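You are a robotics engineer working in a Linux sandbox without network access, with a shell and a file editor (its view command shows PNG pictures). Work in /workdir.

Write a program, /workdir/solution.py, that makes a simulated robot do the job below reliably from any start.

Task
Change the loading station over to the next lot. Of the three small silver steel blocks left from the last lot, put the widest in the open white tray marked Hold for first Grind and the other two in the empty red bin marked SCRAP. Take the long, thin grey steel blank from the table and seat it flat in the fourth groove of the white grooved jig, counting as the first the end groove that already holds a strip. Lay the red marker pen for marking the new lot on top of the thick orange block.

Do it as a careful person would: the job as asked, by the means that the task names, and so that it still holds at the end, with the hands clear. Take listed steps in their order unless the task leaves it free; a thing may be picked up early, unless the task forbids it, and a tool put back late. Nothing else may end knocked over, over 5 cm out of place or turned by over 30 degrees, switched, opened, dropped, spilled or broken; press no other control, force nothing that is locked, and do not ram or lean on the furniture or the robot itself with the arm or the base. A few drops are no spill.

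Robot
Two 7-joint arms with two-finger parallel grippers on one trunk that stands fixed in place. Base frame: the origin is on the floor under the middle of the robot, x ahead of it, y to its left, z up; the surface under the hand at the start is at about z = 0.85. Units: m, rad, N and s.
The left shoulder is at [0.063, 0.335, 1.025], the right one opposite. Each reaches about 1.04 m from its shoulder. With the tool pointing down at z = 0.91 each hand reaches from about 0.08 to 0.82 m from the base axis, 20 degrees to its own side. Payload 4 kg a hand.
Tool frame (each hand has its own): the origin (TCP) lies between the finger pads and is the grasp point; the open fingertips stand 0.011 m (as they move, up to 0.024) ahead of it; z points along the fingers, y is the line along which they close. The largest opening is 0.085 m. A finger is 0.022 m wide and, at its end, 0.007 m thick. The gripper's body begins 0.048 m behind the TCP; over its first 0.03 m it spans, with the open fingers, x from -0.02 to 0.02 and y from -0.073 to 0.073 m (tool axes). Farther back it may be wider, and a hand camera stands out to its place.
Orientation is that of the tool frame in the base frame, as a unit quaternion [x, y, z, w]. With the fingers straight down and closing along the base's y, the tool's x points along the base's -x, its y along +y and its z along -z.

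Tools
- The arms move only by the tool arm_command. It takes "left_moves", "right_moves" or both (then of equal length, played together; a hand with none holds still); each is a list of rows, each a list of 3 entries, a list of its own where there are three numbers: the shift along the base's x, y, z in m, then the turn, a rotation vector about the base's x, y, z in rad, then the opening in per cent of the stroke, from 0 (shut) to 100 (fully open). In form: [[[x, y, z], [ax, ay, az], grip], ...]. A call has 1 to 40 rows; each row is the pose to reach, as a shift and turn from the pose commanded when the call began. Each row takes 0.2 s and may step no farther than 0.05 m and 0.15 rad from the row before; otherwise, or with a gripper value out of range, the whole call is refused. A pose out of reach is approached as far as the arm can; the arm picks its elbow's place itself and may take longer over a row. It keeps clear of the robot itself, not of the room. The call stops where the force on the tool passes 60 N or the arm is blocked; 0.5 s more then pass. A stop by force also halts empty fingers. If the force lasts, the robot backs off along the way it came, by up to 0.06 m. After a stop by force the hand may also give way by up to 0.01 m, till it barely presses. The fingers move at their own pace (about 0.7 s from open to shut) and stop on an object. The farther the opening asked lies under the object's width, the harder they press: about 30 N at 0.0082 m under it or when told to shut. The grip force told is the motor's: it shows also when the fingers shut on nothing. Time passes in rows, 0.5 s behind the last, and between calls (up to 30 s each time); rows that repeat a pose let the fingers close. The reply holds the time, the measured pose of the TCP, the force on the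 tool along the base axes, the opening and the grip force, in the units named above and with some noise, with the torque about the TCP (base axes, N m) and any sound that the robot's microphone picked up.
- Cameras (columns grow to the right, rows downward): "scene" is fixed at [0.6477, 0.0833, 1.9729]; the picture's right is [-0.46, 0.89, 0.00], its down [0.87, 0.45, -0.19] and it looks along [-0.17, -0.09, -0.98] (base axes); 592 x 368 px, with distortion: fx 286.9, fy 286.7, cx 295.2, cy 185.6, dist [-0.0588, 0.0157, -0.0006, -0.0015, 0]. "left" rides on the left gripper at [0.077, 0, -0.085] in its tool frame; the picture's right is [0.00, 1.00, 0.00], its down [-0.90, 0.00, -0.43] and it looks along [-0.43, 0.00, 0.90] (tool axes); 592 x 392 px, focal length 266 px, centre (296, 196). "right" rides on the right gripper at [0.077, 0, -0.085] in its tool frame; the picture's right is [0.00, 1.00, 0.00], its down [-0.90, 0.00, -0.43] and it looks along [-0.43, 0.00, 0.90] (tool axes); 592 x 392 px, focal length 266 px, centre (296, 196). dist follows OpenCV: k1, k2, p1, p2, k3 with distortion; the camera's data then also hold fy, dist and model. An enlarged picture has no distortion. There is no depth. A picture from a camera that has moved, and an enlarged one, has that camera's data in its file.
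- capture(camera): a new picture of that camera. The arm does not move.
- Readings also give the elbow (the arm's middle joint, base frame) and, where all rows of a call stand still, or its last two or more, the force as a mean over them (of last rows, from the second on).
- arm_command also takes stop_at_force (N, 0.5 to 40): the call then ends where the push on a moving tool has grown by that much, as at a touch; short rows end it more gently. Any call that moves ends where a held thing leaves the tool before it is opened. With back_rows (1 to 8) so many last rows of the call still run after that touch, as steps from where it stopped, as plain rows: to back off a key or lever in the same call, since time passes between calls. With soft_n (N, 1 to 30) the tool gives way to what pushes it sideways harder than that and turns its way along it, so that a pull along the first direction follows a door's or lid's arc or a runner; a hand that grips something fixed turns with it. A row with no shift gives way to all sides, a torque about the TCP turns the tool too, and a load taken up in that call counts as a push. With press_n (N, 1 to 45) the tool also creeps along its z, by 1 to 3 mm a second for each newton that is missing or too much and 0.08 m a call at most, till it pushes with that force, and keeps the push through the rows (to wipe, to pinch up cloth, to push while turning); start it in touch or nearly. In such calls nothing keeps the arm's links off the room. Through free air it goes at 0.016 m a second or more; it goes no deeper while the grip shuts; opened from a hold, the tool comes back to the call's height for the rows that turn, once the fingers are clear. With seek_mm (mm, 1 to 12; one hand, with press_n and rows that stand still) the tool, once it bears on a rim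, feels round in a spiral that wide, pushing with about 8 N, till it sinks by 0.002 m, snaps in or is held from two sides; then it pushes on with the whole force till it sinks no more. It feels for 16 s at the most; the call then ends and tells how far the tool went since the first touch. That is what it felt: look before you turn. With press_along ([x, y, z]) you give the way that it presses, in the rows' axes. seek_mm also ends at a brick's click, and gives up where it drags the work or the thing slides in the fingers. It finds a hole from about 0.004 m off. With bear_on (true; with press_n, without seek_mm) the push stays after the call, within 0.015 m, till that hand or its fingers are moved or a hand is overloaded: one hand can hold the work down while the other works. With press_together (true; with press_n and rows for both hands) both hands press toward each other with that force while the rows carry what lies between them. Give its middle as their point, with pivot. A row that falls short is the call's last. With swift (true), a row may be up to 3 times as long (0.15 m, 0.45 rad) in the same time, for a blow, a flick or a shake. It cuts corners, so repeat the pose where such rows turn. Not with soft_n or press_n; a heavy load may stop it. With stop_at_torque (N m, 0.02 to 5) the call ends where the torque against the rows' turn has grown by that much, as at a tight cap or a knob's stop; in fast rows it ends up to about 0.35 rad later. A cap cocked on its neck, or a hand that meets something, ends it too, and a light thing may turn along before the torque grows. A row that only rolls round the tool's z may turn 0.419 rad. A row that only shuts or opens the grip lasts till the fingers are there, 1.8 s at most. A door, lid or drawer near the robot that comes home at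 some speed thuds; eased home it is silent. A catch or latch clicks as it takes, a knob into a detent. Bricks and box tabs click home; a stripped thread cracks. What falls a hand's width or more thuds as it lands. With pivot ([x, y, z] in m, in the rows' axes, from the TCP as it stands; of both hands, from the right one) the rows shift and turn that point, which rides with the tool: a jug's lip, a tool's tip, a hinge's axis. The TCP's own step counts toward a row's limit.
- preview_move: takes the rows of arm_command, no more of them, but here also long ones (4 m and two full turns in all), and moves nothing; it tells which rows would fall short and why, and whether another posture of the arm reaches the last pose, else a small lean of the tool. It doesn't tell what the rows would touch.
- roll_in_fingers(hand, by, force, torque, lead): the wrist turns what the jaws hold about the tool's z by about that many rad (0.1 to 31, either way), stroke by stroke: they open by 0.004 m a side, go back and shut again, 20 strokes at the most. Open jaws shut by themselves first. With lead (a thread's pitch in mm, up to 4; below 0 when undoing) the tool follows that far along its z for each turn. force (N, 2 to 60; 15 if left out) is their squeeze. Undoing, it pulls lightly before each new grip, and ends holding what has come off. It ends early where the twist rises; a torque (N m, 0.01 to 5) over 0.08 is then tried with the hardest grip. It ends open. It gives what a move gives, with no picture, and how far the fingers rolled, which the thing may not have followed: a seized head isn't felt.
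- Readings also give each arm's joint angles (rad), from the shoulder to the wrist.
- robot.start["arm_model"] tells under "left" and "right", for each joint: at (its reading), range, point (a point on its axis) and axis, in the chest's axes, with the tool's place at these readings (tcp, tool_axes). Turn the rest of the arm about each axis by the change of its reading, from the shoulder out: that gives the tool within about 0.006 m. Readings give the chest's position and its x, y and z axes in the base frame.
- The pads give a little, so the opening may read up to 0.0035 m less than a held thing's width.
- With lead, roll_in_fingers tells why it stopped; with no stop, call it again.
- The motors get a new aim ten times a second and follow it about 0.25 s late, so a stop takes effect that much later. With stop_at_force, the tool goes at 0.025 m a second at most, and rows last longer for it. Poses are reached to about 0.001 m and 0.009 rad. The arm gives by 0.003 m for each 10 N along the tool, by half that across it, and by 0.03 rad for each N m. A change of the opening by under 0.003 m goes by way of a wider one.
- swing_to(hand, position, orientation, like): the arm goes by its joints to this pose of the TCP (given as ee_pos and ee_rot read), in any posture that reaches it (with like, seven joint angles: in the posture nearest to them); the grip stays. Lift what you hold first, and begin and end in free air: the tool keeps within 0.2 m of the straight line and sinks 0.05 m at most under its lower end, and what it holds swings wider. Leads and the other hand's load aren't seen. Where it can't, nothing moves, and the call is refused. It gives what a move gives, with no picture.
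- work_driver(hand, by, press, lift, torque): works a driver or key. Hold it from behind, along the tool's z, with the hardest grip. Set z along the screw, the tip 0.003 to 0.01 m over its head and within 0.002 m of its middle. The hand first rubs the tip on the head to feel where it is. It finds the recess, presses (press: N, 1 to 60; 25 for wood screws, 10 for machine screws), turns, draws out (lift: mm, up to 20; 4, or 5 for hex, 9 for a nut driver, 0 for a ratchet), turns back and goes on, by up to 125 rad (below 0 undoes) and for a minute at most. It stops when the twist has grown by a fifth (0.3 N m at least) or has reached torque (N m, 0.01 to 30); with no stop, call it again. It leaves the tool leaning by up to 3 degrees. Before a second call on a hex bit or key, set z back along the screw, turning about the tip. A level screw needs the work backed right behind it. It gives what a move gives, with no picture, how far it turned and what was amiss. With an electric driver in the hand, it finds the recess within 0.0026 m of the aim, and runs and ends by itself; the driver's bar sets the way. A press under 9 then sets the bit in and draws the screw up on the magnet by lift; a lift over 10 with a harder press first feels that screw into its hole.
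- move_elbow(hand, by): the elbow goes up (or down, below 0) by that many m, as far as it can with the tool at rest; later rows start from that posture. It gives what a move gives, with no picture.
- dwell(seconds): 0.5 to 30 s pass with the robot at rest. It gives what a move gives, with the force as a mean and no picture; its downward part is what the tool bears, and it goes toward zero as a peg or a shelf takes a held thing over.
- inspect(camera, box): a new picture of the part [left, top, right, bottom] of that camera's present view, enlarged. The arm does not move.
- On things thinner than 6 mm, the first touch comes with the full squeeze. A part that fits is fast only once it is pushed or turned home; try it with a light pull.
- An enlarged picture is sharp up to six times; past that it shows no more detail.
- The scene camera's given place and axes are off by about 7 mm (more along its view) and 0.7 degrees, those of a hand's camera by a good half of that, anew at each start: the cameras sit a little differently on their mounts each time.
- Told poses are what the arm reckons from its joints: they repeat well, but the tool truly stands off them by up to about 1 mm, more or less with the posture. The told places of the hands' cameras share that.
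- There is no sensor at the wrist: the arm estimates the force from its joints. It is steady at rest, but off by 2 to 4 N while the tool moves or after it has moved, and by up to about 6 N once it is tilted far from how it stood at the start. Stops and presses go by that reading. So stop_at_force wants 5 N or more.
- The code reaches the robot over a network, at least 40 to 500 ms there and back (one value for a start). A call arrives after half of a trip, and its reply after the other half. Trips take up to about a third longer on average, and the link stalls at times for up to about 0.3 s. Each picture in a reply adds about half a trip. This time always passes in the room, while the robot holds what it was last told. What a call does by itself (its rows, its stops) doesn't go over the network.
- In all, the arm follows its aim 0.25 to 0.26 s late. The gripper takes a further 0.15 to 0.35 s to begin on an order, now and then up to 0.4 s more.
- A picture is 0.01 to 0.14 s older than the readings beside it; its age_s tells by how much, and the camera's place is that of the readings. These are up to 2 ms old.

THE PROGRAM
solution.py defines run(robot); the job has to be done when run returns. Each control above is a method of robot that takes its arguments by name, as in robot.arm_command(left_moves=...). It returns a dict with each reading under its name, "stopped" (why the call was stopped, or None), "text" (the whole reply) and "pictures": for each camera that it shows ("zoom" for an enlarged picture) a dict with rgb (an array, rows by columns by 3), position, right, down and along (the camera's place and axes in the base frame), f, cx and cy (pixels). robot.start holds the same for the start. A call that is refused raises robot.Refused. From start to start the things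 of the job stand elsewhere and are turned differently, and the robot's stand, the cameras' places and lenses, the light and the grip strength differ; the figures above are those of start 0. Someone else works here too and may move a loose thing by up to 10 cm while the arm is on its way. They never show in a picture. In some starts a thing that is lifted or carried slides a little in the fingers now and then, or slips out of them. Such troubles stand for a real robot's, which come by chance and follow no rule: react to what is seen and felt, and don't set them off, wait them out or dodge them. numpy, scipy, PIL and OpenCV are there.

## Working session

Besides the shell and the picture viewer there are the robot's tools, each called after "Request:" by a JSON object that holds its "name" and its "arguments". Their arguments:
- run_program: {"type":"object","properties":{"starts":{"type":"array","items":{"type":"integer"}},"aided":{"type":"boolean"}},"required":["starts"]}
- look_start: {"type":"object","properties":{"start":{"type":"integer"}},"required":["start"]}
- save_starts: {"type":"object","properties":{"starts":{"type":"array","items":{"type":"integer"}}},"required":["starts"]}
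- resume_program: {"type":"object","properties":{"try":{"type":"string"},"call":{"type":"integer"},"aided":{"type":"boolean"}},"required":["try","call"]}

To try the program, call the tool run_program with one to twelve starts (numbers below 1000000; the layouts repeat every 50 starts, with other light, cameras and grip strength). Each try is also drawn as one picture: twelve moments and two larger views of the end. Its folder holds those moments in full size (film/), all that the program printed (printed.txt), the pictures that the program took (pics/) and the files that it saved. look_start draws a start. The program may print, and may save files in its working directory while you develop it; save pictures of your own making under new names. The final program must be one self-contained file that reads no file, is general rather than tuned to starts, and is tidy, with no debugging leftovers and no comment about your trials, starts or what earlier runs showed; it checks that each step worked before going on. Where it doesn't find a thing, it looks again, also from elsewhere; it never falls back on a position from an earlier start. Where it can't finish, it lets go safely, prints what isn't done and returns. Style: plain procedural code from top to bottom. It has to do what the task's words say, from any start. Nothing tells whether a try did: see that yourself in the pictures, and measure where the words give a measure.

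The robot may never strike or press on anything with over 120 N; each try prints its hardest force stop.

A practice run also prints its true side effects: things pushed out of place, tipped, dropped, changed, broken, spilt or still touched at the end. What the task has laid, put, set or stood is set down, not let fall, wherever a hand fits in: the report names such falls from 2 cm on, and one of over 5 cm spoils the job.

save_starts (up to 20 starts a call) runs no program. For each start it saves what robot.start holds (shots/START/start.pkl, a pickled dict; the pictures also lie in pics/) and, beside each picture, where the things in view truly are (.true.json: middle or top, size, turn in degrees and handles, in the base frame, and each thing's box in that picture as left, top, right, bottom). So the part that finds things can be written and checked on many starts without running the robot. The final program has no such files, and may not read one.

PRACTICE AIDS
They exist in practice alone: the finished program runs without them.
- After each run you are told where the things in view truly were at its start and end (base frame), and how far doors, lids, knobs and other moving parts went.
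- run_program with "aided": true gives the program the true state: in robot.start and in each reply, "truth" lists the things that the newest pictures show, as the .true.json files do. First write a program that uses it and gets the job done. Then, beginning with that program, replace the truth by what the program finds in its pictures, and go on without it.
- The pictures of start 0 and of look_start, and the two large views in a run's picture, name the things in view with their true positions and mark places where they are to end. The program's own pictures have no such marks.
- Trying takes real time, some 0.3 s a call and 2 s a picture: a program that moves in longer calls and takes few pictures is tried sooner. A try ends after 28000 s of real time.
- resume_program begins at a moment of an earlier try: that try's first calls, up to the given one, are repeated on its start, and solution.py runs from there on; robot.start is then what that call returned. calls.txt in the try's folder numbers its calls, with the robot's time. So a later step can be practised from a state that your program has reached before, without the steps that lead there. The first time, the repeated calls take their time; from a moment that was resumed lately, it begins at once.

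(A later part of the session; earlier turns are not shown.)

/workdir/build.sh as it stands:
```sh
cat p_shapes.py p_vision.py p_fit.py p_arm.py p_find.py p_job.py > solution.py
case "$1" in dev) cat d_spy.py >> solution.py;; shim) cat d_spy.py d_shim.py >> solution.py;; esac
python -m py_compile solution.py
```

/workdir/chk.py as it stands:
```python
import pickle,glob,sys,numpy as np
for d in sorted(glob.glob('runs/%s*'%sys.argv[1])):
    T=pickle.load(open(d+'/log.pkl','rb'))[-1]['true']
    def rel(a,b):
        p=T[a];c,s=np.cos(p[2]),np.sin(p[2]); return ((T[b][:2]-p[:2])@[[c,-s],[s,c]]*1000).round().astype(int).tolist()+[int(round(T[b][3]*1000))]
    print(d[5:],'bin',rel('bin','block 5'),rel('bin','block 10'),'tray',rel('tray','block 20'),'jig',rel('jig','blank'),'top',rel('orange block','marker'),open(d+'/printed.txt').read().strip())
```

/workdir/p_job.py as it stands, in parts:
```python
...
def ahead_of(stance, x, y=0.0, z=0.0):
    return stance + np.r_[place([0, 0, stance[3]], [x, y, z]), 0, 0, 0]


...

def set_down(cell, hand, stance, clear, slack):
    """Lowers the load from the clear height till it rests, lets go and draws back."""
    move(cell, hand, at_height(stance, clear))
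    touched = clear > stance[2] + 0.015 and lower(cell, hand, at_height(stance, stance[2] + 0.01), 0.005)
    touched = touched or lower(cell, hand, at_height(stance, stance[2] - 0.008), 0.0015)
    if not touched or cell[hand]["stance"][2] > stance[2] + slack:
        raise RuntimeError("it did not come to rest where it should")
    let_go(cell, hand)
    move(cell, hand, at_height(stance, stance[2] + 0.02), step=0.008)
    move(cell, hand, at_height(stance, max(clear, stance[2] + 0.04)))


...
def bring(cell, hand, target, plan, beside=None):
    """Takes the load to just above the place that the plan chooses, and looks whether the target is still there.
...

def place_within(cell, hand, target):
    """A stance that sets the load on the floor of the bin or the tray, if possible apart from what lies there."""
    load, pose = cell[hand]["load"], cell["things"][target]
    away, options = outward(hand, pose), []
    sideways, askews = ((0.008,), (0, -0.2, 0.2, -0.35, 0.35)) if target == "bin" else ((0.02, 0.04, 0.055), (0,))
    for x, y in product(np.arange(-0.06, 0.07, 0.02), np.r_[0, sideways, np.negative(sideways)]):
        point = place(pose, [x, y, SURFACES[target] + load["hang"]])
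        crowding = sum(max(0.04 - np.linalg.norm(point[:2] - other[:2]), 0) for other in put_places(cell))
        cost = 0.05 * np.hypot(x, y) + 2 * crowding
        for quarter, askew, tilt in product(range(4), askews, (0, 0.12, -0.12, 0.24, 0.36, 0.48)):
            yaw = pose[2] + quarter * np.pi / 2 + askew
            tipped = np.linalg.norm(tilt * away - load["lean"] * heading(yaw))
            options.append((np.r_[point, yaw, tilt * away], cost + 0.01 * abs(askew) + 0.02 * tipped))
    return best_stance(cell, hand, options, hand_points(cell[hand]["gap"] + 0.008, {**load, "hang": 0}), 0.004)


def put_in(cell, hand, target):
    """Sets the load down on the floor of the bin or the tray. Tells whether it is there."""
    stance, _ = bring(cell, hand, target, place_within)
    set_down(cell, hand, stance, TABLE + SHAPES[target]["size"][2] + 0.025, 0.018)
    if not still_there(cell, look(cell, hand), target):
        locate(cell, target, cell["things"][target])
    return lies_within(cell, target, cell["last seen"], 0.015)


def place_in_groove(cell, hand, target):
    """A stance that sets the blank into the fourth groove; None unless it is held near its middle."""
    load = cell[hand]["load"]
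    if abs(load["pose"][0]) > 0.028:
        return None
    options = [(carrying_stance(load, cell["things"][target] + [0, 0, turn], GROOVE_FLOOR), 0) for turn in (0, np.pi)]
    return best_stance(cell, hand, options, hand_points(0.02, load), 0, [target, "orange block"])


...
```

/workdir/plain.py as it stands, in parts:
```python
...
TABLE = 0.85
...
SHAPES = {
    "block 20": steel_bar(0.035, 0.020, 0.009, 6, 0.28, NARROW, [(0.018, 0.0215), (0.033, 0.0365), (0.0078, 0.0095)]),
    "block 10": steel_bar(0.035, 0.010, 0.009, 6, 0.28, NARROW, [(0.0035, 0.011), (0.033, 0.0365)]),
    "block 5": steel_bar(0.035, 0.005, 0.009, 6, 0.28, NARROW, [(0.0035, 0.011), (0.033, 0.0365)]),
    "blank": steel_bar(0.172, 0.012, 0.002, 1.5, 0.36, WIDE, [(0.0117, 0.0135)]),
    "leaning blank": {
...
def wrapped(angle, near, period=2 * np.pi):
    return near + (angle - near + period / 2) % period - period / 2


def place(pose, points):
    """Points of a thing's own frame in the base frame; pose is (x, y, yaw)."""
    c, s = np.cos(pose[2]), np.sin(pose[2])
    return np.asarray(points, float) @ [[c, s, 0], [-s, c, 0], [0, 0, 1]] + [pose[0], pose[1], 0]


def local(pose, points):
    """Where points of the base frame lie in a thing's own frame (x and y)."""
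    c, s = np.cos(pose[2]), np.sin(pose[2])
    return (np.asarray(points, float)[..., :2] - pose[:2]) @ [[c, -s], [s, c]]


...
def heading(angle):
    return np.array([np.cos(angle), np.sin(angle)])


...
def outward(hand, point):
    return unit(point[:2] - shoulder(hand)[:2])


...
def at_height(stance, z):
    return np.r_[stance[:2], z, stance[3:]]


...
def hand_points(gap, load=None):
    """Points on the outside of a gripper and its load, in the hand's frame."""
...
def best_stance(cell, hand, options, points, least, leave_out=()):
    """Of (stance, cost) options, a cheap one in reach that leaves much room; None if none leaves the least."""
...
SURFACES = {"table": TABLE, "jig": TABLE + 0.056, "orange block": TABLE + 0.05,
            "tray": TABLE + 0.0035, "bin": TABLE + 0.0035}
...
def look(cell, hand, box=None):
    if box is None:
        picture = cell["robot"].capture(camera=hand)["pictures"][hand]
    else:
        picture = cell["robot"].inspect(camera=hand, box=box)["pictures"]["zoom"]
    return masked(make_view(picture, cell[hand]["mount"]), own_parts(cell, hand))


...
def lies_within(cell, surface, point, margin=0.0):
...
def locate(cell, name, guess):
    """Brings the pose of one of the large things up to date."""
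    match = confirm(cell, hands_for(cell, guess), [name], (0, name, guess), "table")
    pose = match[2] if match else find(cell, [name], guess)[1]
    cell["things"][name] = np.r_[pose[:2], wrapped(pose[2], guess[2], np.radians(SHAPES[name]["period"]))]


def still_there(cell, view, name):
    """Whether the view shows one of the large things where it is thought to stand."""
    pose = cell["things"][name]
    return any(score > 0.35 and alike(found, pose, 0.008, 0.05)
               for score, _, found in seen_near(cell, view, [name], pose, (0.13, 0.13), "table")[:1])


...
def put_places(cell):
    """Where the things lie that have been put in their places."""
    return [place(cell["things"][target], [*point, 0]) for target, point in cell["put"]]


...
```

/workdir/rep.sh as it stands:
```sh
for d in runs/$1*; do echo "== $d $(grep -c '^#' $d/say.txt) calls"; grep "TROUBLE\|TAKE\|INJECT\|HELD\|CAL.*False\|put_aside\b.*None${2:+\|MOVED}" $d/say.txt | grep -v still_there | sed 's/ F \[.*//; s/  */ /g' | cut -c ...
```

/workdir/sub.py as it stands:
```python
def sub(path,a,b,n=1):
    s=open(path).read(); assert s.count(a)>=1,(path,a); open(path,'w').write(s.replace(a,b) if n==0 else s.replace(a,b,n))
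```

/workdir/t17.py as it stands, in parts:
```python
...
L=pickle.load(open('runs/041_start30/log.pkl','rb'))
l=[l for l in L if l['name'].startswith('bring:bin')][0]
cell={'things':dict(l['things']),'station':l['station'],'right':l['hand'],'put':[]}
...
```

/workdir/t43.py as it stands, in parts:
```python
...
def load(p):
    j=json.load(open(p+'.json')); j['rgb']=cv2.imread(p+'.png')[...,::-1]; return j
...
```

```bash
cd /workdir; sed -n '/find:\[.marker/,$p' runs/064_start43/say.txt | grep -v "seen \[.marker.\] on \(jig\|orange\|tray\|bin\)\|park\|go_over" | sed 's/ j \[[^]]*\]//' | cut -c1-170 | head -70
```

```text
#33 PIC 15 left find:['marker']
   seen ['marker'] on table 1.1s: 0.63 marker [0.469, -0.012, 3.02] err 3.4,-4.2mm 6.0deg | 0.57 marker [0.395, -0.071, 4.674] err 61.5,69.5mm -79.2deg | 0.51 marker [0.5
#36 PIC 16 right look_closely:['marker']
   seen ['marker'] on table 0.5s: 0.79 marker [0.468, -0.01, 2.995] err 4.6,-5.7mm 4.6deg | 0.61 marker [0.385, 0.006, 6.018] err 89.2,-3.2mm -2.2deg | 0.58 marker [0.518
   TAKE marker table [ 0.468 -0.01   2.995] true [ 4.710e-01 -1.700e-02  2.915e+00  8.470e-01  8.730e-01  1.080e+02]
#37 402.4 r drag_clear/take/take 2r g0 [0.4679, -0.0134, 0.9919] F [-0.8, -1.1, 1.1] gap 0.0 21.9 
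#38 403.3 r move/travel/approach 2r g0 [0.4282, -0.0045, 0.9538] F [-0.2, 0.1, 1.4] gap 0.0 22.2 
#39 404.1 r move/approach/drag_clear 1r g0 [0.4271, -0.0043, 0.9538] F [-1.0, -1.2, 3.2] gap 0.0 22.1 
#40 411.5 r <genexpr>/lower/drag_clear 35r g0 [0.4286, -0.0041, 0.8913] F [-0.6, -0.8, 1.6] gap 0.0 21.8 ['stopped in row 34 (right hand): the force on the tool changed b
#41 415.4 r drag_clear/take/take 17r g0 [0.4356, 0.0424, 0.8735] F [-1.6, -6.6, 9.7] gap 0.0 22.3 
#42 417.0 r drag_clear/take/take 4r g0 [0.4346, 0.0449, 0.9188] F [0.9, -0.3, 0.8] gap 0.0 21.7 
   MOVED marker [ 0.471 -0.017  2.915] [0.474 0.003 2.985]
#45 PIC 17 left find:['marker']
   seen ['marker'] on table 1.1s: 0.85 marker [0.472, 0.001, 2.969] err 2.1,2.0mm -0.9deg | 0.52 marker [0.416, -0.052, 4.712] err 48.6,63.7mm -81.0deg | 0.47 marker [0.3
#48 PIC 18 right look_closely:['marker']
   seen ['marker'] on table 0.5s: 0.90 marker [0.473, 0.003, 2.964] err 0.7,-0.2mm -1.2deg | 0.62 marker [0.387, 0.024, 6.088] err 89.3,-7.5mm -2.2deg | 0.56 marker [0.50
   TAKE marker table [0.473 0.003 2.964] true [4.740e-01 3.000e-03 2.985e+00 8.470e-01 8.700e-01 1.800e+01]
#49 442.4 r drag_clear/take/take 2r g0 [0.4709, 0.0013, 0.9924] F [0.6, -0.2, 0.1] gap 0.0 23.8 
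#50 443.6 r move/travel/approach 3r g0 [0.4735, 0.0031, 0.9197] F [0.2, -3.0, 0.0] gap 0.0 24.0 
#51 444.4 r move/approach/drag_clear 1r g0 [0.4735, 0.003, 0.9196] F [-0.1, -1.1, -0.3] gap 0.0 24.1 
#52 448.5 r <genexpr>/lower/drag_clear 18r g0 [0.4727, 0.0037, 0.8906] F [0.7, 1.0, 2.1] gap 0.0 23.5 ['stopped in row 18 (right hand): the force on the tool changed by a
#53 452.4 r drag_clear/take/take 17r g0 [0.506, 0.04, 0.8735] F [-4.4, -5.0, 8.1] gap 0.0 24.1 
#54 453.8 r drag_clear/take/take 4r g0 [0.5063, 0.0413, 0.919] F [1.0, -1.1, -0.3] gap 0.0 24.0 
   MOVED marker [0.474 0.003 2.985] [0.478 0.007 2.985]
#57 PIC 19 left find:['marker']
   seen ['marker'] on table 1.0s: 0.91 marker [0.478, 0.006, 2.972] err 0.2,0.9mm -0.7deg | 0.45 marker [0.513, -0.005, 5.962] err -36.3,6.2mm -9.4deg | 0.43 marker [0.41
#60 PIC 20 right look_closely:['marker']
   seen ['marker'] on table 0.5s: 0.93 marker [0.478, 0.008, 2.973] err -0.2,-0.7mm -0.7deg | 0.59 marker [0.392, 0.027, 6.135] err 88.4,-6.0mm 0.5deg | 0.47 marker [0.50
   TAKE marker table [0.478 0.008 2.973] true [4.780e-01 7.000e-03 2.985e+00 8.440e-01 8.720e-01 5.400e+01]
#61 479.2 r drag_clear/take/take 2r g0 [0.4774, 0.0058, 0.9927] F [-0.8, -0.3, 0.9] gap 0.0 24.3 
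#62 480.1 r move/travel/approach 2r g0 [0.4776, 0.0069, 0.9192] F [-0.7, -0.7, 0.7] gap 0.0 23.5 
#63 480.9 r move/approach/drag_clear 1r g0 [0.478, 0.0079, 0.9205] F [-0.2, -1.2, -0.7] gap 0.0 23.8 
#64 485.1 r <genexpr>/lower/drag_clear 19r g0 [0.4787, 0.0079, 0.8907] F [-0.9, -1.3, 1.3] gap 0.0 24.5 ['stopped in row 18 (right hand): the force on the tool changed by
#65 487.7 r drag_clear/take/take 10r g0 [0.4832, 0.0371, 0.8815] F [-0.3, -2.4, 0.9] gap 0.0 24.4 
#66 489.0 r drag_clear/take/take 4r g0 [0.4835, 0.0372, 0.9314] F [-1.3, 0.1, -0.1] gap 0.0 24.1 
   MOVED marker [0.478 0.007 2.985] [0.48  0.015 2.967]
#69 PIC 21 left find:['marker']
   seen ['marker'] on table 1.1s: 0.90 marker [0.48, 0.016, 2.97] err 0.5,-0.6mm 0.2deg | 0.60 marker [0.417, -0.043, 4.685] err 51.6,67.5mm -81.6deg | 0.57 marker [0.396
#72 PIC 22 right look_closely:['marker']
   seen ['marker'] on table 0.5s: 0.95 marker [0.478, 0.018, 2.968] err 2.4,-2.9mm 0.0deg | 0.60 marker [0.391, 0.032, 6.14] err 90.1,-1.2mm 1.8deg | 0.45 marker [0.512, 
   TAKE marker table [0.478 0.018 2.968] true [4.800e-01 1.500e-02 2.967e+00 8.440e-01 8.720e-01 1.450e+02]
#73 511.5 r pick_up/take/take 2r g31 [0.4797, 0.0156, 0.9915] F [-1.0, -0.2, -0.5] gap 0.0259 0.0 
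#74 512.9 r move/travel/approach 4r g31 [0.4442, 0.0244, 0.9063] F [-1.6, 0.0, 1.1] gap 0.0259 0.1 
#75 513.6 r move/approach/pick_up 1r g31 [0.4438, 0.0236, 0.9051] F [-0.3, 0.4, 1.9] gap 0.0259 0.1 
#76 517.0 r <genexpr>/lower/pick_up 14r g31 [0.4434, 0.0241, 0.878] F [-1.9, 0.1, 2.1] gap 0.0259 0.0 
#77 PIC 23 right pick_up:
#78 518.5 r take/take/do_step 2r g0 [0.4436, 0.0245, 0.8781] F [-2.7, -0.8, 1.7] gap 0.0178 29.5 
#79 519.8 r move/pick_up/take 4r g0 [0.4439, 0.0251, 0.9035] F [-0.9, 0.4, -1.1] gap 0.0178 30.2 
#80 521.7 r move/travel/bring 6r g0 [0.5206, -0.0498, 0.9575] F [-0.5, 1.6, -1.2] gap 0.0178 29.5 
#81 PIC 24 right bring:orange block
   seen ['orange block'] on table 0.1s: 0.50 orange block [0.51, -0.059, 0.009] err 1.0,-0.1mm 0.5deg | 0.00 orange block [0.444, -0.114, 1.492] err -64.7,-54.7mm 85.5deg
   RESULT still_there True
#82 522.9 r move/set_down/lay_on 2r g0 [0.4741, -0.0507, 0.953] F [1.0, -0.6, 0.0] gap 0.0178 29.9 
#83 524.2 r <genexpr>/lower/set_down 4r g0 [0.4754, -0.0503, 0.9374] F [-1.5, -0.1, 1.5] gap 0.0178 30.0 
#84 526.7 r <genexpr>/lower/set_down 12r g0 [0.4752, -0.0495, 0.9282] F [0.5, -0.1, 3.2] gap 0.0178 29.4 ['stopped in row 10 (right hand): the force on the tool changed b
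#85 528.1 r set_down/lay_on/g 2r g30 [0.475, -0.0496, 0.9281] F [-1.4, -0.2, -0.4] gap 0.0255 0.1 
#86 529.3 r move/set_down/lay_on 3r g30 [0.4745, -0.0499, 0.9472] F [-0.1, -0.5, -1.8] gap 0.0255 0.1 
#87 530.0 r move/set_down/lay_on 1r g30 [0.4745, -0.0497, 0.9689] F [-1.1, 0.6, 0.5] gap 0.0255 0.1 
#90 PIC 25 right look_closely:['marker']
   RESULT lay_on True
   STEP ['marker'] done
```

```bash
cd /workdir; cat p_shapes.py p_vision.py p_fit.py p_arm.py p_find.py p_job.py > plain.py; cat > t44.py <<'E'
import pickle,glob,numpy as np,plain
from plain import *
rows=[]
for f in sorted(glob.glob('runs/0[3-6]*/log.pkl')):
    try: T=pickle.load(open(f,'rb'))[-1]['true']
    except Exception: continue
    if all(k in T for k in('bin','jig','tray')): rows.append((int(f.split('start')[1].split('/')[0])%50,T['jig'][:2],T['bin'][:3],T['tray'][:3]))
seen={r[0]:r for r in rows}
pickle.dump(seen,open('big.pkl','wb'))
for k,(_,j,b,t) in sorted(seen.items()):
    d=b[:2]-j-[0.174,-0.075]
    if np.linalg.norm(d)>0.01: print(k,j.round(3),d.round(3),round(np.degrees(wrapped(b[2],np.pi/2,np.pi))-90),round(np.linalg.norm(b[:2]-[0.063,-0.335]),3))
print(len(seen))
E
python t44.py
```

```text
3 [ 0.386 -0.086] [0.036 0.027] -18 0.57
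5 [ 0.486 -0.136] [0.015 0.017] -5 0.628
9 [ 0.486 -0.186] [ 0.023 -0.016] 4 0.623
10 [ 0.436 -0.136] [ 0.062 -0.021] 0 0.618
14 [ 0.486 -0.186] [0.025 0.01 ] -12 0.628
17 [ 0.486 -0.236] [0.024 0.003] 6 0.622
20 [ 0.486 -0.136] [0.021 0.011] -9 0.633
25 [ 0.536 -0.186] [0.038 0.008] -14 0.69
28 [ 0.436 -0.236] [0.042 0.01 ] -11 0.59
30 [ 0.436 -0.186] [ 0.058 -0.002] 1 0.609
34 [ 0.486 -0.136] [0.039 0.024] 0 0.653
37 [ 0.486 -0.186] [ 0.028 -0.02 ] -4 0.627
41 [ 0.536 -0.136] [0.056 0.014] -8 0.716
42 [ 0.436 -0.186] [ 0.061 -0.012] 4 0.611
44 [ 0.536 -0.236] [0.017 0.024] 0 0.666
49 [ 0.436 -0.236] [ 0.046 -0.005] -10 0.593
50
```

```bash
cd /workdir; cat > t45.py <<'E'
import pickle,glob,numpy as np,plain,time
from plain import *
L=pickle.load(open('runs/063_start41/log.pkl','rb'))
l=[x for x in L if x['name'].startswith('bring:bin')][0]
def pw(cell, hand, target,xs,tilts,ys):
    load, pose = cell[hand]["load"], cell["things"][target]
    away, options = outward(hand, pose), []
    sideways, askews = (ys, (0, -0.2, 0.2, -0.35, 0.35))
    for x, y in product(xs, np.r_[0, sideways, np.negative(sideways)]):
        point = place(pose, [x, y, SURFACES[target] + load["hang"]])
        crowding = sum(max(0.04 - np.linalg.norm(point[:2] - other[:2]), 0) for other in put_places(cell))
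        cost = 0.05 * np.hypot(x, y) + 2 * crowding
        for quarter, askew, tilt in product(range(4), askews, tilts):
            yaw = pose[2] + quarter * np.pi / 2 + askew
            tipped = np.linalg.norm(tilt * away - load["lean"] * heading(yaw))
            options.append((np.r_[point, yaw, tilt * away], cost + 0.01 * abs(askew) + 0.02 * tipped))
    return best_stance(cell, hand, options, hand_points(cell[hand]["gap"] + 0.008, {**load, "hang": 0}), 0.004)
T=(0, 0.12, -0.12, 0.24, 0.36, 0.48)
for dx,dy,da in [(0,0,0),(0.005,0,0),(0.01,0,0),(0.02,0,0),(0.03,0,0),(0,0.02,0),(0.01,0.02,0.14),(0.01,0,0.3),(0.01,0,-0.17)]:
    out=[]
    for xs,tilts,ys in ((np.arange(-0.06,0.07,0.02),T,(0.008,)),(np.arange(-0.08,0.09,0.02),T,(0.008,)),(np.arange(-0.08,0.09,0.02),T,(0.008,0.02))):
        cell={'things':{k:v.copy() for k,v in l['things'].items()},'station':l['station'],'right':l['hand'],'put':[]}
        cell['things']['bin']+=[dx,dy,da]
        r=[]
        for k in range(2):
            s=pw(cell,'right','bin',xs,tilts,ys)
            if s is None: r.append(None); break
            p=local(cell['things']['bin'],s); cell['put'].append(('bin',p))
            r.append((*(p*1000).round().astype(int).tolist(),round(float(np.linalg.norm(s[4:])),2)))
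        out.append(r)
    print(dx,dy,da,*out,sep=' | ')
E
python t45.py
```

```text
0 | 0 | 0 | [(60, -8, 0.12), (60, -8, 0.12)] | [(60, -8, 0.12), (60, -8, 0.12)] | [(60, -8, 0.12), (60, -8, 0.12)]
0.005 | 0 | 0 | [None] | [None] | [None]
0.01 | 0 | 0 | [None] | [None] | [None]
0.02 | 0 | 0 | [None] | [None] | [None]
0.03 | 0 | 0 | [None] | [None] | [None]
0 | 0.02 | 0 | [None] | [None] | [None]
0.01 | 0.02 | 0.14 | [(-20, 0, 0.24), (-20, 0, 0.24)] | [(-20, 0, 0.24), (-20, 0, 0.24)] | [(-20, 0, 0.24), (-20, 0, 0.24)]
0.01 | 0 | 0.3 | [None] | [None] | [None]
0.01 | 0 | -0.17 | [(60, -8, 0.12), (60, -8, 0.12)] | [(60, -8, 0.12), (60, -8, 0.12)] | [(60, -8, 0.12), (20, 20, 0.24)]
```

```bash
cd /workdir; python - <<'E'
from sub import sub
s=open('p_job.py').read()
a=s.index('def place_within'); b=s.index('def place_in_groove')
s=s[:a]+'''def place_within(cell, hand, target):
    """A stance that sets the load on the floor of the bin or the tray, if possible apart from what lies there.

    Where the hand can reach the place only at a slant that does not fit in, the stance is a little higher."""
    load, pose = cell[hand]["load"], cell["things"][target]
    away, options = outward(hand, pose), []
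    sideways, askews = ((0.008,), (0, -0.2, 0.2, -0.35, 0.35)) if target == "bin" else ((0.02, 0.04, 0.055), (0,))
    for x, y in product(np.arange(-0.06, 0.07, 0.02), np.r_[0, sideways, np.negative(sideways)]):
        point = place(pose, [x, y, SURFACES[target] + load["hang"]])
        crowding = sum(max(0.04 - np.linalg.norm(point[:2] - other[:2]), 0) for other in put_places(cell))
        for quarter, askew, tilt in product(range(4), askews, (0, 0.12, -0.12, 0.18, 0.24, 0.3, 0.36, 0.48)):
            yaw = pose[2] + quarter * np.pi / 2 + askew
            tipped = np.linalg.norm(tilt * away - load["lean"] * heading(yaw))
            options.append((np.r_[point, yaw, tilt * away],
                            0.05 * np.hypot(x, y) + 2 * crowding + 0.01 * abs(askew) + 0.02 * tipped))
    points = hand_points(cell[hand]["gap"] + 0.008, {**load, "hang": 0})
    stances = (best_stance(cell, hand, [(ahead_of(stance, 0, 0, rise), cost) for stance, cost in options], points, 0.004)
               for rise in (0, 0.014, 0.035))
    return next((stance for stance in stances if stance is not None), None)


def put_in(cell, hand, target):
    """Sets the load down in the bin or the tray. Tells whether it is there."""
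    stance, _ = bring(cell, hand, target, place_within)
    on_floor = stance[2] < SURFACES[target] + cell[hand]["load"]["hang"] + 0.005
    set_down(cell, hand, stance, TABLE + SHAPES[target]["size"][2] + 0.025, 0.018, must_rest=on_floor)
    if not still_there(cell, look(cell, hand), target):
        locate(cell, target, cell["things"][target])
    return lies_within(cell, target, cell["last seen"], 0.015)


'''+s[b:]
open('p_job.py','w').write(s)
sub('p_job.py','def set_down(cell, hand, stance, clear, slack):','def set_down(cell, hand, stance, clear, slack, must_rest=True):')
sub('p_job.py','at_height(stance, stance[2] - 0.008), 0.0015)','at_height(stance, stance[2] - 0.008 * must_rest), 0.0015)')
sub('p_job.py','    if not touched or cell[hand]["stance"][2] > stance[2] + slack:','    if (must_rest and not touched) or cell[hand]["stance"][2] > stance[2] + slack:')
sub('p_job.py','''    stances = (best_stance(cell, hand, [(ahead_of(stance, 0, 0, rise), cost) for stance, cost in options], points, 0.004)
               for rise in (0, 0.014, 0.035))
    return next((stance for stance in stances if stance is not None), None)
''','''    for rise in (0, 0.014, 0.035):
        higher = [(at_height(stance, stance[2] + rise), cost) for stance, cost in options]
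        stance = best_stance(cell, hand, higher, points, 0.004)
        if stance is not None:
            return stance
    return None
''')
E
awk 'length>120' p_*.py; cat p_shapes.py p_vision.py p_fit.py p_arm.py p_find.py p_job.py > plain.py; cat > t45.py <<'E'
import pickle,glob,numpy as np,plain,time
from plain import *
L=pickle.load(open('runs/063_start41/log.pkl','rb'))
for tg,hand,cases in (('bin','right',[(0,0,0),(0.005,0,0),(0.01,0,0),(0.02,0,0),(0.03,0,0),(0.05,0,0),(0,0.02,0),(0.01,0.02,0.14),(0.01,0,0.3),(0.01,0,-0.17),(0.0,0.06,0)]),('tray','left',[(0,0,0),(0.03,0,0),(0.06,0,0),(0.03,0,1.57),(0.06,-0.03,1.57),(0.1,0,0)])):
  l=[x for x in L if x['name'].startswith('bring:'+tg)][0]
  for dx,dy,da in cases:
        cell={'things':{k:v.copy() for k,v in l['things'].items()},'station':l['station'],hand:l['hand'],'put':[]}
        cell['things'][tg]+=[dx,dy,da]
        r=[];t=time.time()
        for k in range(2):
            s=place_within(cell,hand,tg)
            if s is None: r.append(None); break
            p=local(cell['things'][tg],s); cell['put'].append((tg,p))
            r.append((*(p*1000).round().astype(int).tolist(),round(float(np.linalg.norm(s[4:])),2),round(float(s[2]),3)))
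        print(tg,dx,dy,da,r,round(time.time()-t,1))
E
python t45.py
```

```text
bin 0 0 0 [(60, -8, 0.12, 0.855), (20, 0, 0.18, 0.855)] 3.8
bin 0.005 0 0 [(40, 0, 0.18, 0.855), (60, 8, 0.18, 0.855)] 3.5
bin 0.01 0 0 [(40, 0, 0.18, 0.855), (60, 0, 0.18, 0.855)] 3.4
bin 0.02 0 0 [(40, 8, 0.24, 0.869), (0, 0, 0.24, 0.869)] 5.8
bin 0.03 0 0 [(40, 0, 0.24, 0.869), (60, 8, 0.3, 0.869)] 4.9
bin 0.05 0 0 [None] 2.9
bin 0 0.02 0 [(20, 0, 0.18, 0.855), (60, 0, 0.18, 0.855)] 3.7
bin 0.01 0.02 0.14 [(-20, 0, 0.24, 0.855), (-20, 0, 0.24, 0.855)] 3.2
bin 0.01 0 0.3 [(60, 8, 0.36, 0.869), (60, 8, 0.36, 0.869)] 6.3
bin 0.01 0 -0.17 [(60, -8, 0.12, 0.855), (40, 0, 0.18, 0.855)] 3.5
bin 0.0 0.06 0 [(60, 0, 0.18, 0.855), (60, 0, 0.18, 0.855)] 3.2
tray 0 0 0 [(0, 20, 0.3, 0.855), (-40, 20, 0.3, 0.855)] 0.9
tray 0.03 0 0 [(0, 20, 0.36, 0.855), (-40, 20, 0.36, 0.855)] 0.6
tray 0.06 0 0 [(0, 0, 0.48, 0.855), (40, 0, 0.48, 0.855)] 0.3
tray 0.03 0 1.57 [(60, 0, 0.24, 0.855), (20, 0, 0.36, 0.855)] 0.6
tray 0.06 -0.03 1.57 [(60, 0, 0.36, 0.855), (0, -20, 0.48, 0.855)] 0.3
tray 0.1 0 0 [(0, 40, 0.48, 0.89), (40, 40, 0.48, 0.89)] 0.5
```

```bash
cd /workdir; ./build.sh dev; cat d_tell.py >> solution.py; sed -i 's/for rise in (0, 0.014, 0.035):/for rise in (0.014, 0.035):/' solution.py; sed -i 's/for quarter, askew, tilt in product(range(4), askews, (0, 0.12, -0.12, 0.18, 0.24, 0.3, 0.36, 0.48)):/for quarter, askew, tilt in product(range(4), askews, (0.24, 0.3, 0.36, 0.48)):/' solution.py; grep -c "for rise in (0.014" solution.py; cat d_drop.py
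```

```text
1

# practice only: opens the fingers somewhere on the way, to exercise the recovery
DROPS={'block 20':2,'block 10':2,'block 5':2,'blank':3,'marker':2}
RNG=[None]; LAST=False
_ac=Spy.arm_command
def arm_command(s,**k):
    h='left' if 'left_moves' in k else 'right'; rows=k[h+'_moves']; cell=J['cell']; load=cell[h]['load']
    if RNG[0] is None: RNG[0]=np.random.default_rng(int(abs(s.start['left_ee_pos'][0])*1e4+s.start['pictures']['left']['rgb'].sum()))
    callers=[sys._getframe(i).f_code.co_name for i in (3,4,5)]
    if load and callers==['move','travel','bring'] and DROPS.get(load['name'],0)>0:
        DROPS[load['name']]-=1
        n=len(rows) if LAST else int(RNG[0].integers(max(len(rows)//5,1),len(rows)+1)); g=rows[0][2]
        cut=[r if i<n-1 else [r[0],r[1],min(100*(cell[h]['gap']+0.012)/STROKE,100)] for i,r in enumerate((rows+rows[-1:]*3)[:n+2])][:40]
        r=s.tell(s.r.arm_command(**{h+'_moves':cut}),h,f"INJECT DROP {load['name']} row {n}/{len(rows)}")
        return s.tell(s.r.arm_command(**{h+'_moves':[[[0,0,0],[0,0,0],g]]*2}),h,'reclose')
    return s.tell(s.r.arm_command(**k),h,f"{'/'.join(callers)} {len(rows)}r g{rows[-1][2]:.0f}")
Spy.arm_command=arm_command
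_ds=do_step
def do_step(cell,names,*a):
    r=_ds(cell,names,*a); say('   STEP',names,'TROUBLE '+r if r else 'done'); return r
_take=take
def take(cell,hands,name,pose,surface):
    t=TRUE.get(name.replace('leaning ',''))
    say('   TAKE',name,surface,pose.round(3),'true',None if t is None else t.round(3)); return _take(cell,hands,name,pose,surface)
```

Request:
{"name": "run_program", "arguments": {"starts": [6041,6025,6044], "aided": true}}

```text
start 6041: the program ran to its end; ended at 310 s after 136 calls; force stops 0; side effects: none; picture: runs/065_start6041/film.png
truly, at the start (base frame, m): gauge block middle [0.368, -0.11, 0.854], turned -165.0 degrees; scrap bin middle [0.766, -0.197, 0.909], turned 172.0 degrees; gauge block middle [0.348, -0.155, 0.854], turned 113.0 degrees; gauge block middle [0.649, 0.219, 0.854], turned 174.0 degrees; parts tray middle [0.824, 0.282, 0.876], turned -90.0 degrees; steel blank middle [0.56, 0.132, 0.851], turned -179.0 degrees; fourth jig groove top [0.536, -0.136, 0.9], turned -90.0 degrees; marker pen middle [0.468, 0.218, 0.859], turned 14.0 degrees; stop block middle [0.559, 0.041, 0.875], turned -90.0 degrees; ground strip middle [0.536, -0.03, 0.902], turned 0.0 degrees; loading jig middle [0.536, -0.156, 0.878], turned -90.0 degrees; plastic guide middle [0.47, -0.443, 0.86], turned -91.0 degrees
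truly, at the end (base frame, m): scrap bin middle [0.766, -0.197, 0.909], turned 172.0 degrees; gauge block middle [0.768, -0.204, 0.86], turned 153.0 degrees; gauge block middle [0.807, 0.285, 0.858], turned -156.0 degrees; parts tray middle [0.824, 0.282, 0.876], turned -90.0 degrees; steel blank middle [0.535, -0.136, 0.902], turned 0.0 degrees; fourth jig groove top [0.536, -0.136, 0.9], turned -90.0 degrees; marker pen middle [0.558, 0.048, 0.909], turned 0.0 degrees; stop block middle [0.559, 0.041, 0.875], turned -90.0 degrees; acrylic frame middle [0.468, -0.612, 0.854], turned -92.0 degrees; microfibre cloth middle [0.491, 0.619, 0.853], its own corners [[0.317, 0.78, 0.853], [0.332, 0.456, 0.854], [0.655, 0.465, 0.853], [0.64, 0.788, 0.855]], 100% lying open; plastic guide middle [0.47, -0.545, 0.86], turned -92.0 degrees; plastic spacer middle [0.466, -0.492, 0.86], turned -91.0 degrees; plastic spacer middle [0.456, -0.484, 0.862], turned -95.0 degrees; plastic spacer middle [0.457, -0.484, 0.86], turned -91.0 degrees; plastic spacer middle [0.465, -0.477, 0.86], turned -91.0 degrees; plastic spacer middle [0.46, -0.469, 0.86], turned -91.0 degrees
truly, parts that move: line two start button slides from 0 (shut) to 4 (open) mm: -0 at the start, -0 to -0 on the way, -0 at the end; line two direction switch turns from -45 (shut) to 45 (open) degrees: 0 at the start, 0 to 0 on the way, 0 at the end

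start 6025: the program ran to its end; ended at 350 s after 137 calls; force stops 0; side effects: none; picture: runs/065_start6025/film.png
truly, at the start (base frame, m): gauge block middle [0.382, -0.178, 0.854], turned 10.0 degrees; scrap bin middle [0.748, -0.253, 0.908], turned 166.0 degrees; gauge block middle [0.397, -0.358, 0.854], turned -87.0 degrees; gauge block middle [0.587, 0.163, 0.854], turned 20.0 degrees; parts tray middle [0.765, 0.189, 0.876], turned 4.0 degrees; steel blank middle [0.326, -0.001, 0.851], turned -76.0 degrees; fourth jig groove top [0.536, -0.186, 0.9], turned -90.0 degrees; marker pen middle [0.425, 0.123, 0.859], turned 112.0 degrees; stop block middle [0.559, -0.009, 0.875], turned -90.0 degrees; ground strip middle [0.536, -0.08, 0.902], turned 0.0 degrees; loading jig middle [0.536, -0.206, 0.878], turned -90.0 degrees
truly, at the end (base frame, m): gauge block middle [0.754, -0.254, 0.859], turned -26.0 degrees; scrap bin middle [0.748, -0.253, 0.908], turned 166.0 degrees; gauge block middle [0.746, -0.292, 0.859], turned -102.0 degrees; gauge block middle [0.771, 0.19, 0.858], turned 3.0 degrees; parts tray middle [0.765, 0.189, 0.876], turned 4.0 degrees; steel blank middle [0.536, -0.186, 0.902], turned 0.0 degrees; fourth jig groove top [0.536, -0.186, 0.9], turned -90.0 degrees; marker pen middle [0.561, 0.001, 0.909], turned -180.0 degrees; stop block middle [0.559, -0.009, 0.875], turned -90.0 degrees; acrylic frame middle [0.468, -0.662, 0.854], turned -92.0 degrees; plastic guide middle [0.47, -0.595, 0.86], turned -92.0 degrees; plastic spacer middle [0.456, -0.534, 0.862], turned -95.0 degrees; plastic spacer middle [0.466, -0.542, 0.86], turned -91.0 degrees; plastic spacer middle [0.457, -0.534, 0.86],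 turned -91.0 degrees; microfibre cloth middle [0.491, 0.569, 0.853], its own corners [[0.317, 0.73, 0.853], [0.332, 0.406, 0.854], [0.655, 0.415, 0.853], [0.64, 0.738, 0.855]], 100% lying open; plastic spacer middle [0.465, -0.527, 0.86], turned -91.0 degrees
truly, parts that move: line two start button slides from 0 (shut) to 4 (open) mm: -0 at the start, -0 to -0 on the way, -0 at the end; line two direction switch turns from -45 (shut) to 45 (open) degrees: 0 at the start, 0 to 0 on the way, 0 at the end

start 6044: the program ran to its end; ended at 832 s after 316 calls; force stops 0; side effects: tray grind was pushed out of place; picture: runs/065_start6044/film.png
truly, at the start (base frame, m): gauge block middle [0.344, -0.199, 0.854], turned 149.0 degrees; scrap bin middle [0.727, -0.287, 0.907], turned 0.0 degrees; gauge block middle [0.342, -0.337, 0.854], turned 94.0 degrees; gauge block middle [0.651, 0.157, 0.854], turned -146.0 degrees; parts tray middle [0.814, 0.197, 0.876], turned -108.0 degrees; steel blank middle [0.433, 0.026, 0.851], turned 8.0 degrees; fourth jig groove top [0.536, -0.236, 0.9], turned -90.0 degrees; marker pen middle [0.355, 0.112, 0.859], turned 40.0 degrees; stop block middle [0.559, -0.059, 0.875], turned -90.0 degrees; ground strip middle [0.536, -0.129, 0.902], turned 0.0 degrees; loading jig middle [0.536, -0.255, 0.878], turned -90.0 degrees; plastic guide middle [0.47, -0.543, 0.86], turned -91.0 degrees
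truly, at the end (base frame, m): gauge block middle [0.734, -0.327, 0.858], turned -180.0 degrees; scrap bin middle [0.727, -0.287, 0.907], turned 0.0 degrees; gauge block middle [0.732, -0.287, 0.858], turned 0.0 degrees; gauge block middle [0.642, 0.168, 0.854], turned -107.0 degrees; parts tray middle [0.745, 0.259, 0.876], turned -94.0 degrees; steel blank middle [0.537, -0.236, 0.902], turned 0.0 degrees; fourth jig groove top [0.536, -0.236, 0.9], turned -90.0 degrees; marker pen middle [0.56, -0.051, 0.909], turned -1.0 degrees; stop block middle [0.559, -0.059, 0.875], turned -90.0 degrees; plastic guide middle [0.47, -0.645, 0.86], turned -92.0 degrees; plastic spacer middle [0.456, -0.584, 0.862], turned -94.0 degrees; plastic spacer middle [0.457, -0.584, 0.86], turned -91.0 degrees; plastic spacer middle [0.466, -0.592, 0.86], turned -91.0 degrees; plastic spacer middle [0.465, -0.577, 0.86], turned -91.0 degrees; plastic spacer middle [0.46, -0.569, 0.86], turned -91.0 degrees; plastic spacer middle [0.468, -0.569, 0.862], turned -94.0 degrees
truly, parts that move: line two start button slides from 0 (shut) to 4 (open) mm: -0 at the start, -0 to -0 on the way, -0 at the end; line two direction switch turns from -45 (shut) to 45 (open) degrees: 0 at the start, 0 to 0 on the way, 0 at the end
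Not done: put the widest block in the tray (found no block).
```

```bash
cd /workdir; python chk.py 065; ./rep.sh 065 1 | grep -v "TAKE.*table\|HELD"; grep -h "set_down/put_in\|lower/set_down" runs/065_start6041/say.txt | sed 's/ j \[[^]]*\]//' | cut -c1-170 | head -24
```

```text
065_start6025 bin [0, 6, 854] [38, 7, 854] tray [6, 1, 854] jig [0, 0, 901] top [2, 10, 900] 
065_start6041 bin [-39, 6, 855] [7, 3, 855] tray [-3, -17, 854] jig [-1, 0, 901] top [-1, 7, 900] 
065_start6044 bin [-40, -7, 854] [0, -5, 854] tray [98, -96, 850] jig [1, 0, 901] top [1, 8, 900] Not done: put the widest block in the tray (found no block).
== runs/065_start6025 136 calls
== runs/065_start6041 135 calls
== runs/065_start6044 315 calls
 TROUBLE RuntimeError('the fingers did not close on it')
 MOVED block 20 [ 0.651 0.157 -2.548] [ 0.642 0.168 -1.868]
 MOVED tray [ 0.814 0.197 -1.885] [ 0.745 0.259 -1.641]
 TROUBLE RuntimeError('neither hand can get at it')
 TROUBLE RuntimeError('neither hand can get at it')
 TROUBLE RuntimeError('neither hand can get at it')
 STEP ['block 20'] TROUBLE found no block
#40 101.1 l move/set_down/put_in 1r g0 [0.7958, 0.2823, 0.9501] F [0.1, 1.6, -0.9] gap 0.0199 42.2 
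#41 103.8 l <genexpr>/lower/set_down 10r g0 [0.7962, 0.2828, 0.9025] F [-0.7, 0.2, 1.5] gap 0.0199 42.1 
#42 105.9 l <genexpr>/lower/set_down 7r g0 [0.797, 0.2838, 0.8929] F [0.7, 1.7, 1.2] gap 0.0199 42.6 
#43 107.3 l set_down/put_in/g 2r g33 [0.7969, 0.2838, 0.893] F [-0.2, 1.6, 1.0] gap 0.0281 0.1 
#44 108.6 l move/set_down/put_in 3r g33 [0.7958, 0.2827, 0.9125] F [-0.9, 1.3, -0.7] gap 0.0281 0.1 
#45 109.5 l move/set_down/put_in 1r g33 [0.7965, 0.2836, 0.9488] F [0.8, 0.5, 0.3] gap 0.0281 0.0 
#60 147.6 r move/set_down/put_in 1r g0 [0.766, -0.2003, 1.0148] F [1.6, -0.2, 0.4] gap 0.0101 41.9 
#61 153.0 r <genexpr>/lower/set_down 23r g0 [0.7671, -0.2006, 0.9012] F [2.2, -0.6, -0.1] gap 0.0101 42.2 
#62 155.1 r <genexpr>/lower/set_down 6r g0 [0.767, -0.2007, 0.8932] F [1.1, 0.1, 0.3] gap 0.0101 41.5 
#63 156.4 r set_down/put_in/g 2r g21 [0.767, -0.2007, 0.8931] F [1.4, 0.3, 0.5] gap 0.0175 0.0 
#64 157.7 r move/set_down/put_in 3r g21 [0.7665, -0.2002, 0.9129] F [1.5, 0.5, 0.8] gap 0.0175 0.1 
#65 159.1 r move/set_down/put_in 3r g21 [0.7669, -0.2003, 1.0131] F [0.5, 1.1, 0.6] gap 0.0175 0.1 
#79 189.4 r move/set_down/put_in 1r g0 [0.7721, -0.1602, 1.0123] F [0.2, 0.9, 0.6] gap 0.0047 38.9 
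#80 195.3 r <genexpr>/lower/set_down 22r g0 [0.7719, -0.1608, 0.9044] F [1.3, -0.7, 0.3] gap 0.0047 39.0 
#81 197.6 r <genexpr>/lower/set_down 8r g0 [0.7727, -0.1609, 0.8925] F [0.8, -0.7, 1.7] gap 0.0047 39.4 
#82 199.1 r set_down/put_in/g 2r g15 [0.7727, -0.1609, 0.8926] F [0.8, -0.8, 2.4] gap 0.0129 0.1 
#83 200.5 r move/set_down/put_in 3r g15 [0.7715, -0.1604, 0.913] F [0.7, -0.7, 0.1] gap 0.0129 0.0 
#84 201.8 r move/set_down/put_in 3r g15 [0.7718, -0.1612, 1.0124] F [1.9, 0.2, -0.9] gap 0.0129 0.1 
#108 263.0 l <genexpr>/lower/set_down 15r g8 [0.5326, -0.1365, 0.9273] F [-0.8, 0.3, 2.1] gap 0.0121 18.3 ['stopped in row 14 (left hand): the force on the tool changed b
#128 294.5 l <genexpr>/lower/set_down 3r g0 [0.5581, 0.0488, 0.9372] F [-1.3, 0.0, 1.5] gap 0.0164 41.4 
#129 297.5 l <genexpr>/lower/set_down 13r g0 [0.5585, 0.0495, 0.9255] F [-0.8, -0.3, 3.0] gap 0.0164 42.3 ['stopped in row 11 (left hand): the force on the tool changed b
```

```bash
cd /workdir; sed -n '/find:\[.block 20/,$p' runs/065_start6044/say.txt | grep -v "seen \[.*\] on \(jig\|orange\|bin\)" | cut -c1-230 | head -40; grep -n "PIC.*tray" runs/065_start6044/say.txt | head
```

```text
#33 PIC 17 left find:['block 20']
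   seen ['marker'] on table 1.1s: 0.45 marker [0.729, -0.078, 0.717] err 164.3,-385.9mm 1.1deg | 0.41 marker [0.709, 0.231, 1.692] err 347.5,-136.4mm 57.0deg | 0.39 marker [0.714, 0.194, 4.727] err 327.6,-168.3mm 50.8deg
   seen ['block 20'] on table 2.1s: 0.73 block 20 [0.652, 0.156, 0.585] err -0.3,1.1mm -0.5deg | 0.53 block 5 [0.642, 0.164, 0.6] err -68.7,-465.1mm 65.4deg | 0.40 block 5 [0.641, 0.138, 2.152] err -81.5,-441.6mm -25.7deg
#34 89.7 l move/travel/go_over 6r g100 [0.6525, 0.1567, 0.983] F [0.4, -1.2, 1.3] gap 0.0851 0.0 j [0.3, 0.8, 0.1, 0.8, -0.1, 1.5, 2.3] 
#35 PIC 18 left look_closely:['block 20']
   seen ['block 20'] on table 1.0s: 0.87 block 20 [0.652, 0.156, 0.6] err -0.2,1.1mm 0.4deg | 0.33 block 5 [0.641, 0.139, 2.152] err -80.3,-442.4mm -25.7deg | 0.29 block 5 [0.702, 0.098, 2.785] err -154.0,-439.5mm 10.5deg
   TAKE block 20 table [0.652 0.156 0.6  ] true [ 0.651  0.157 -2.548  0.85   0.859  0.   ]
#36 92.4 l pick_up/take/take 2r g55 [0.6523, 0.1565, 0.983] F [0.8, -1.4, 1.0] gap 0.0471 0.0 j [0.3, 0.8, 0.1, 0.8, -0.1, 1.5, 2.3] 
#37 96.6 l move/travel/approach 15r g55 [0.6568, 0.1525, 0.9053] F [2.1, 1.1, 5.7] gap 0.0507 2.2 j [0.5, 0.9, 0.4, 1.0, -0.3, 1.3, 0.9] 
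#38 97.4 l move/approach/pick_up 1r g55 [0.6547, 0.1514, 0.9024] F [1.7, 1.8, 5.9] gap 0.0507 2.0 j [0.5, 0.9, 0.4, 1.0, -0.3, 1.3, 0.9] 
#39 101.7 l <genexpr>/lower/pick_up 15r g55 [0.6542, 0.1491, 0.8729] F [0.5, 0.3, 6.6] gap 0.0517 3.7 j [0.5, 0.9, 0.4, 1.1, -0.3, 1.2, 0.9] 
#40 107.5 l take/take/do_step 2r g0 [0.6538, 0.1477, 0.8737] F [-0.8, -1.5, 6.7] gap 0.0441 13.4 j [0.5, 0.9, 0.4, 1.0, -0.3, 1.3, 0.9] 
   TROUBLE RuntimeError('the fingers did not close on it')
#41 114.2 l back_off/do_step/do_step 2r g61 [0.655, 0.148, 0.8769] F [-0.1, -0.6, 4.0] gap 0.058 1.0 j [0.5, 0.9, 0.4, 1.0, -0.3, 1.3, 0.9] 
#42 117.3 l move/back_off/back_off 10r g61 [0.6539, 0.1499, 0.9868] F [0.8, -0.6, 0.7] gap 0.0528 0.1 j [0.4, 0.8, 0.4, 0.8, -0.3, 1.5, 0.8] 
#43 119.2 l move/travel/go_over 6r g100 [0.748, 0.2126, 1.0305] F [1.4, 0.0, 0.8] gap 0.0851 0.0 j [0.4, 0.8, 0.6, 0.8, -0.4, 1.3, 0.3] 
   MOVED block 20 [ 0.651  0.157 -2.548] [ 0.642  0.168 -1.868]
   MOVED tray [ 0.814  0.197 -1.885] [ 0.745  0.259 -1.641]
#44 PIC 19 left look_closely:['tray']
   seen ['tray'] on table 0.6s: 0.88 tray [0.746, 0.259, 1.491] err 0.2,1.4mm -0.6deg | 0.53 tray [0.74, 0.185, 1.493] err 74.5,0.7mm -0.4deg | 0.49 tray [0.786, 0.225, 3.063] err 31.5,43.4mm 89.5deg
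#45 121.6 l move/travel/go_over 4r g100 [0.6955, 0.2636, 1.0346] F [0.5, 0.3, 0.7] gap 0.0851 0.1 j [0.3, 0.7, 0.6, 0.9, -0.4, 1.5, 0.2] 
#46 PIC 20 left look_closely:['tray']
   seen ['tray'] on table 0.5s: 0.96 tray [0.746, 0.259, 1.492] err 0.3,1.2mm -0.5deg | 0.54 tray [0.751, 0.321, 1.495] err -62.0,1.7mm -0.4deg | 0.53 tray [0.741, 0.194, 1.492] err 65.3,0.7mm -0.5deg
#47 128.2 l move/travel/go_over 26r g100 [0.6532, 0.1568, 1.0534] F [-0.2, 1.0, 0.5] gap 0.0851 0.1 j [0.3, 0.8, 0.0, 0.6, -0.0, 1.7, 2.9] 
#48 PIC 21 left find:['block 20']
   seen ['marker'] on table 1.1s: 0.42 marker [0.726, -0.084, 0.58] err 157.8,-388.4mm -6.8deg | 0.35 marker [0.743, 0.067, 4.765] err 267.9,-283.6mm 53.0deg | 0.35 marker [0.67, 0.405, 4.719] err 430.1,21.8mm 50.4deg
   seen ['block 20'] on table 2.0s: 0.58 block 20 [0.643, 0.168, 1.285] err 0.0,0.7mm 0.6deg | 0.35 block 5 [0.568, 0.023, 0.128] err -77.1,-305.8mm 38.4deg | 0.20 block 5 [0.545, 0.025, -0.005] err -56.8,-295.1mm 30.7deg
#49 134.6 l move/travel/go_over 12r g100 [0.6421, 0.1669, 0.9834] F [0.2, -0.5, 0.9] gap 0.0851 0.0 j [0.4, 0.8, 0.3, 0.9, -0.2, 1.5, 1.7] 
#50 PIC 22 left look_closely:['block 20']
   seen ['block 20'] on table 0.9s: 0.71 block 20 [0.643, 0.168, 1.285] err 0.1,0.8mm 0.6deg | 0.23 block 5 [0.638, 0.149, 2.827] err -72.6,-449.9mm 13.0deg | 0.20 block 5 [0.641, 0.19, 2.799] err -54.3,-485.9mm 11.4deg
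   TAKE block 20 table [0.643 0.168 1.285] true [ 0.642  0.168 -1.868  0.85   0.859  0.   ]
   TROUBLE RuntimeError('neither hand can get at it')
#51 138.6 l move/back_off/back_off 1r g100 [0.642, 0.1672, 0.9942] F [0.2, -0.9, -0.4] gap 0.0851 0.1 j [0.4, 0.8, 0.3, 0.9, -0.2, 1.5, 1.7] 
#52 142.7 l move/travel/go_over 16r g100 [0.6968, 0.2634, 1.0346] F [0.3, -0.3, 0.4] gap 0.0851 0.0 j [0.3, 0.8, 0.6, 0.9, -0.4, 1.5, 0.2] 
#53 PIC 23 left look_closely:['tray']
   seen ['tray'] on table 0.6s: 0.95 tray [0.746, 0.259, 1.492] err 0.2,1.3mm -0.5deg | 0.56 tray [0.751, 0.315, 1.494] err -56.1,1.8mm -0.4deg | 0.48 tray [0.741, 0.194, 1.492] err 65.6,0.7mm -0.5deg
#54 149.3 l move/travel/go_over 26r g100 [0.6427, 0.1671, 1.0537] F [0.6, 0.1, 0.4] gap 0.0851 0.0 j [0.3, 0.8, 0.1, 0.7, -0.0, 1.7, 2.9] 
#55 PIC 24 left find:['block 20']
   seen ['marker'] on table 1.1s: 0.45 marker [0.724, -0.082, 0.605] err 158.4,-385.7mm -5.3deg | 0.34 marker [0.68, -0.077, 2.124] err 128.0,-353.7mm 81.7deg | 0.31 marker [0.72, 0.11, 1.99] err 278.8,-236.1mm 74.0deg
   seen ['block 20'] on table 1.9s: 0.46 block 20 [0.643, 0.168, 1.299] err -0.1,1.2mm 1.5deg | 0.29 block 5 [0.662, -0.022, 2.047] err -181.1,-315.8mm -31.7deg | 0.26 block 5 [0.721, 0.023, 0.009] err -208.7,-384.8mm 31.5deg
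34:#29 PIC 15 left look_closely:['tray']
37:#31 PIC 16 left look_closely:['tray']
58:#44 PIC 19 left look_closely:['tray']
61:#46 PIC 20 left look_closely:['tray']
74:#53 PIC 23 left look_closely:['tray']
87:#60 PIC 26 left look_closely:['tray']
100:#67 PIC 29 left look_closely:['tray']
```

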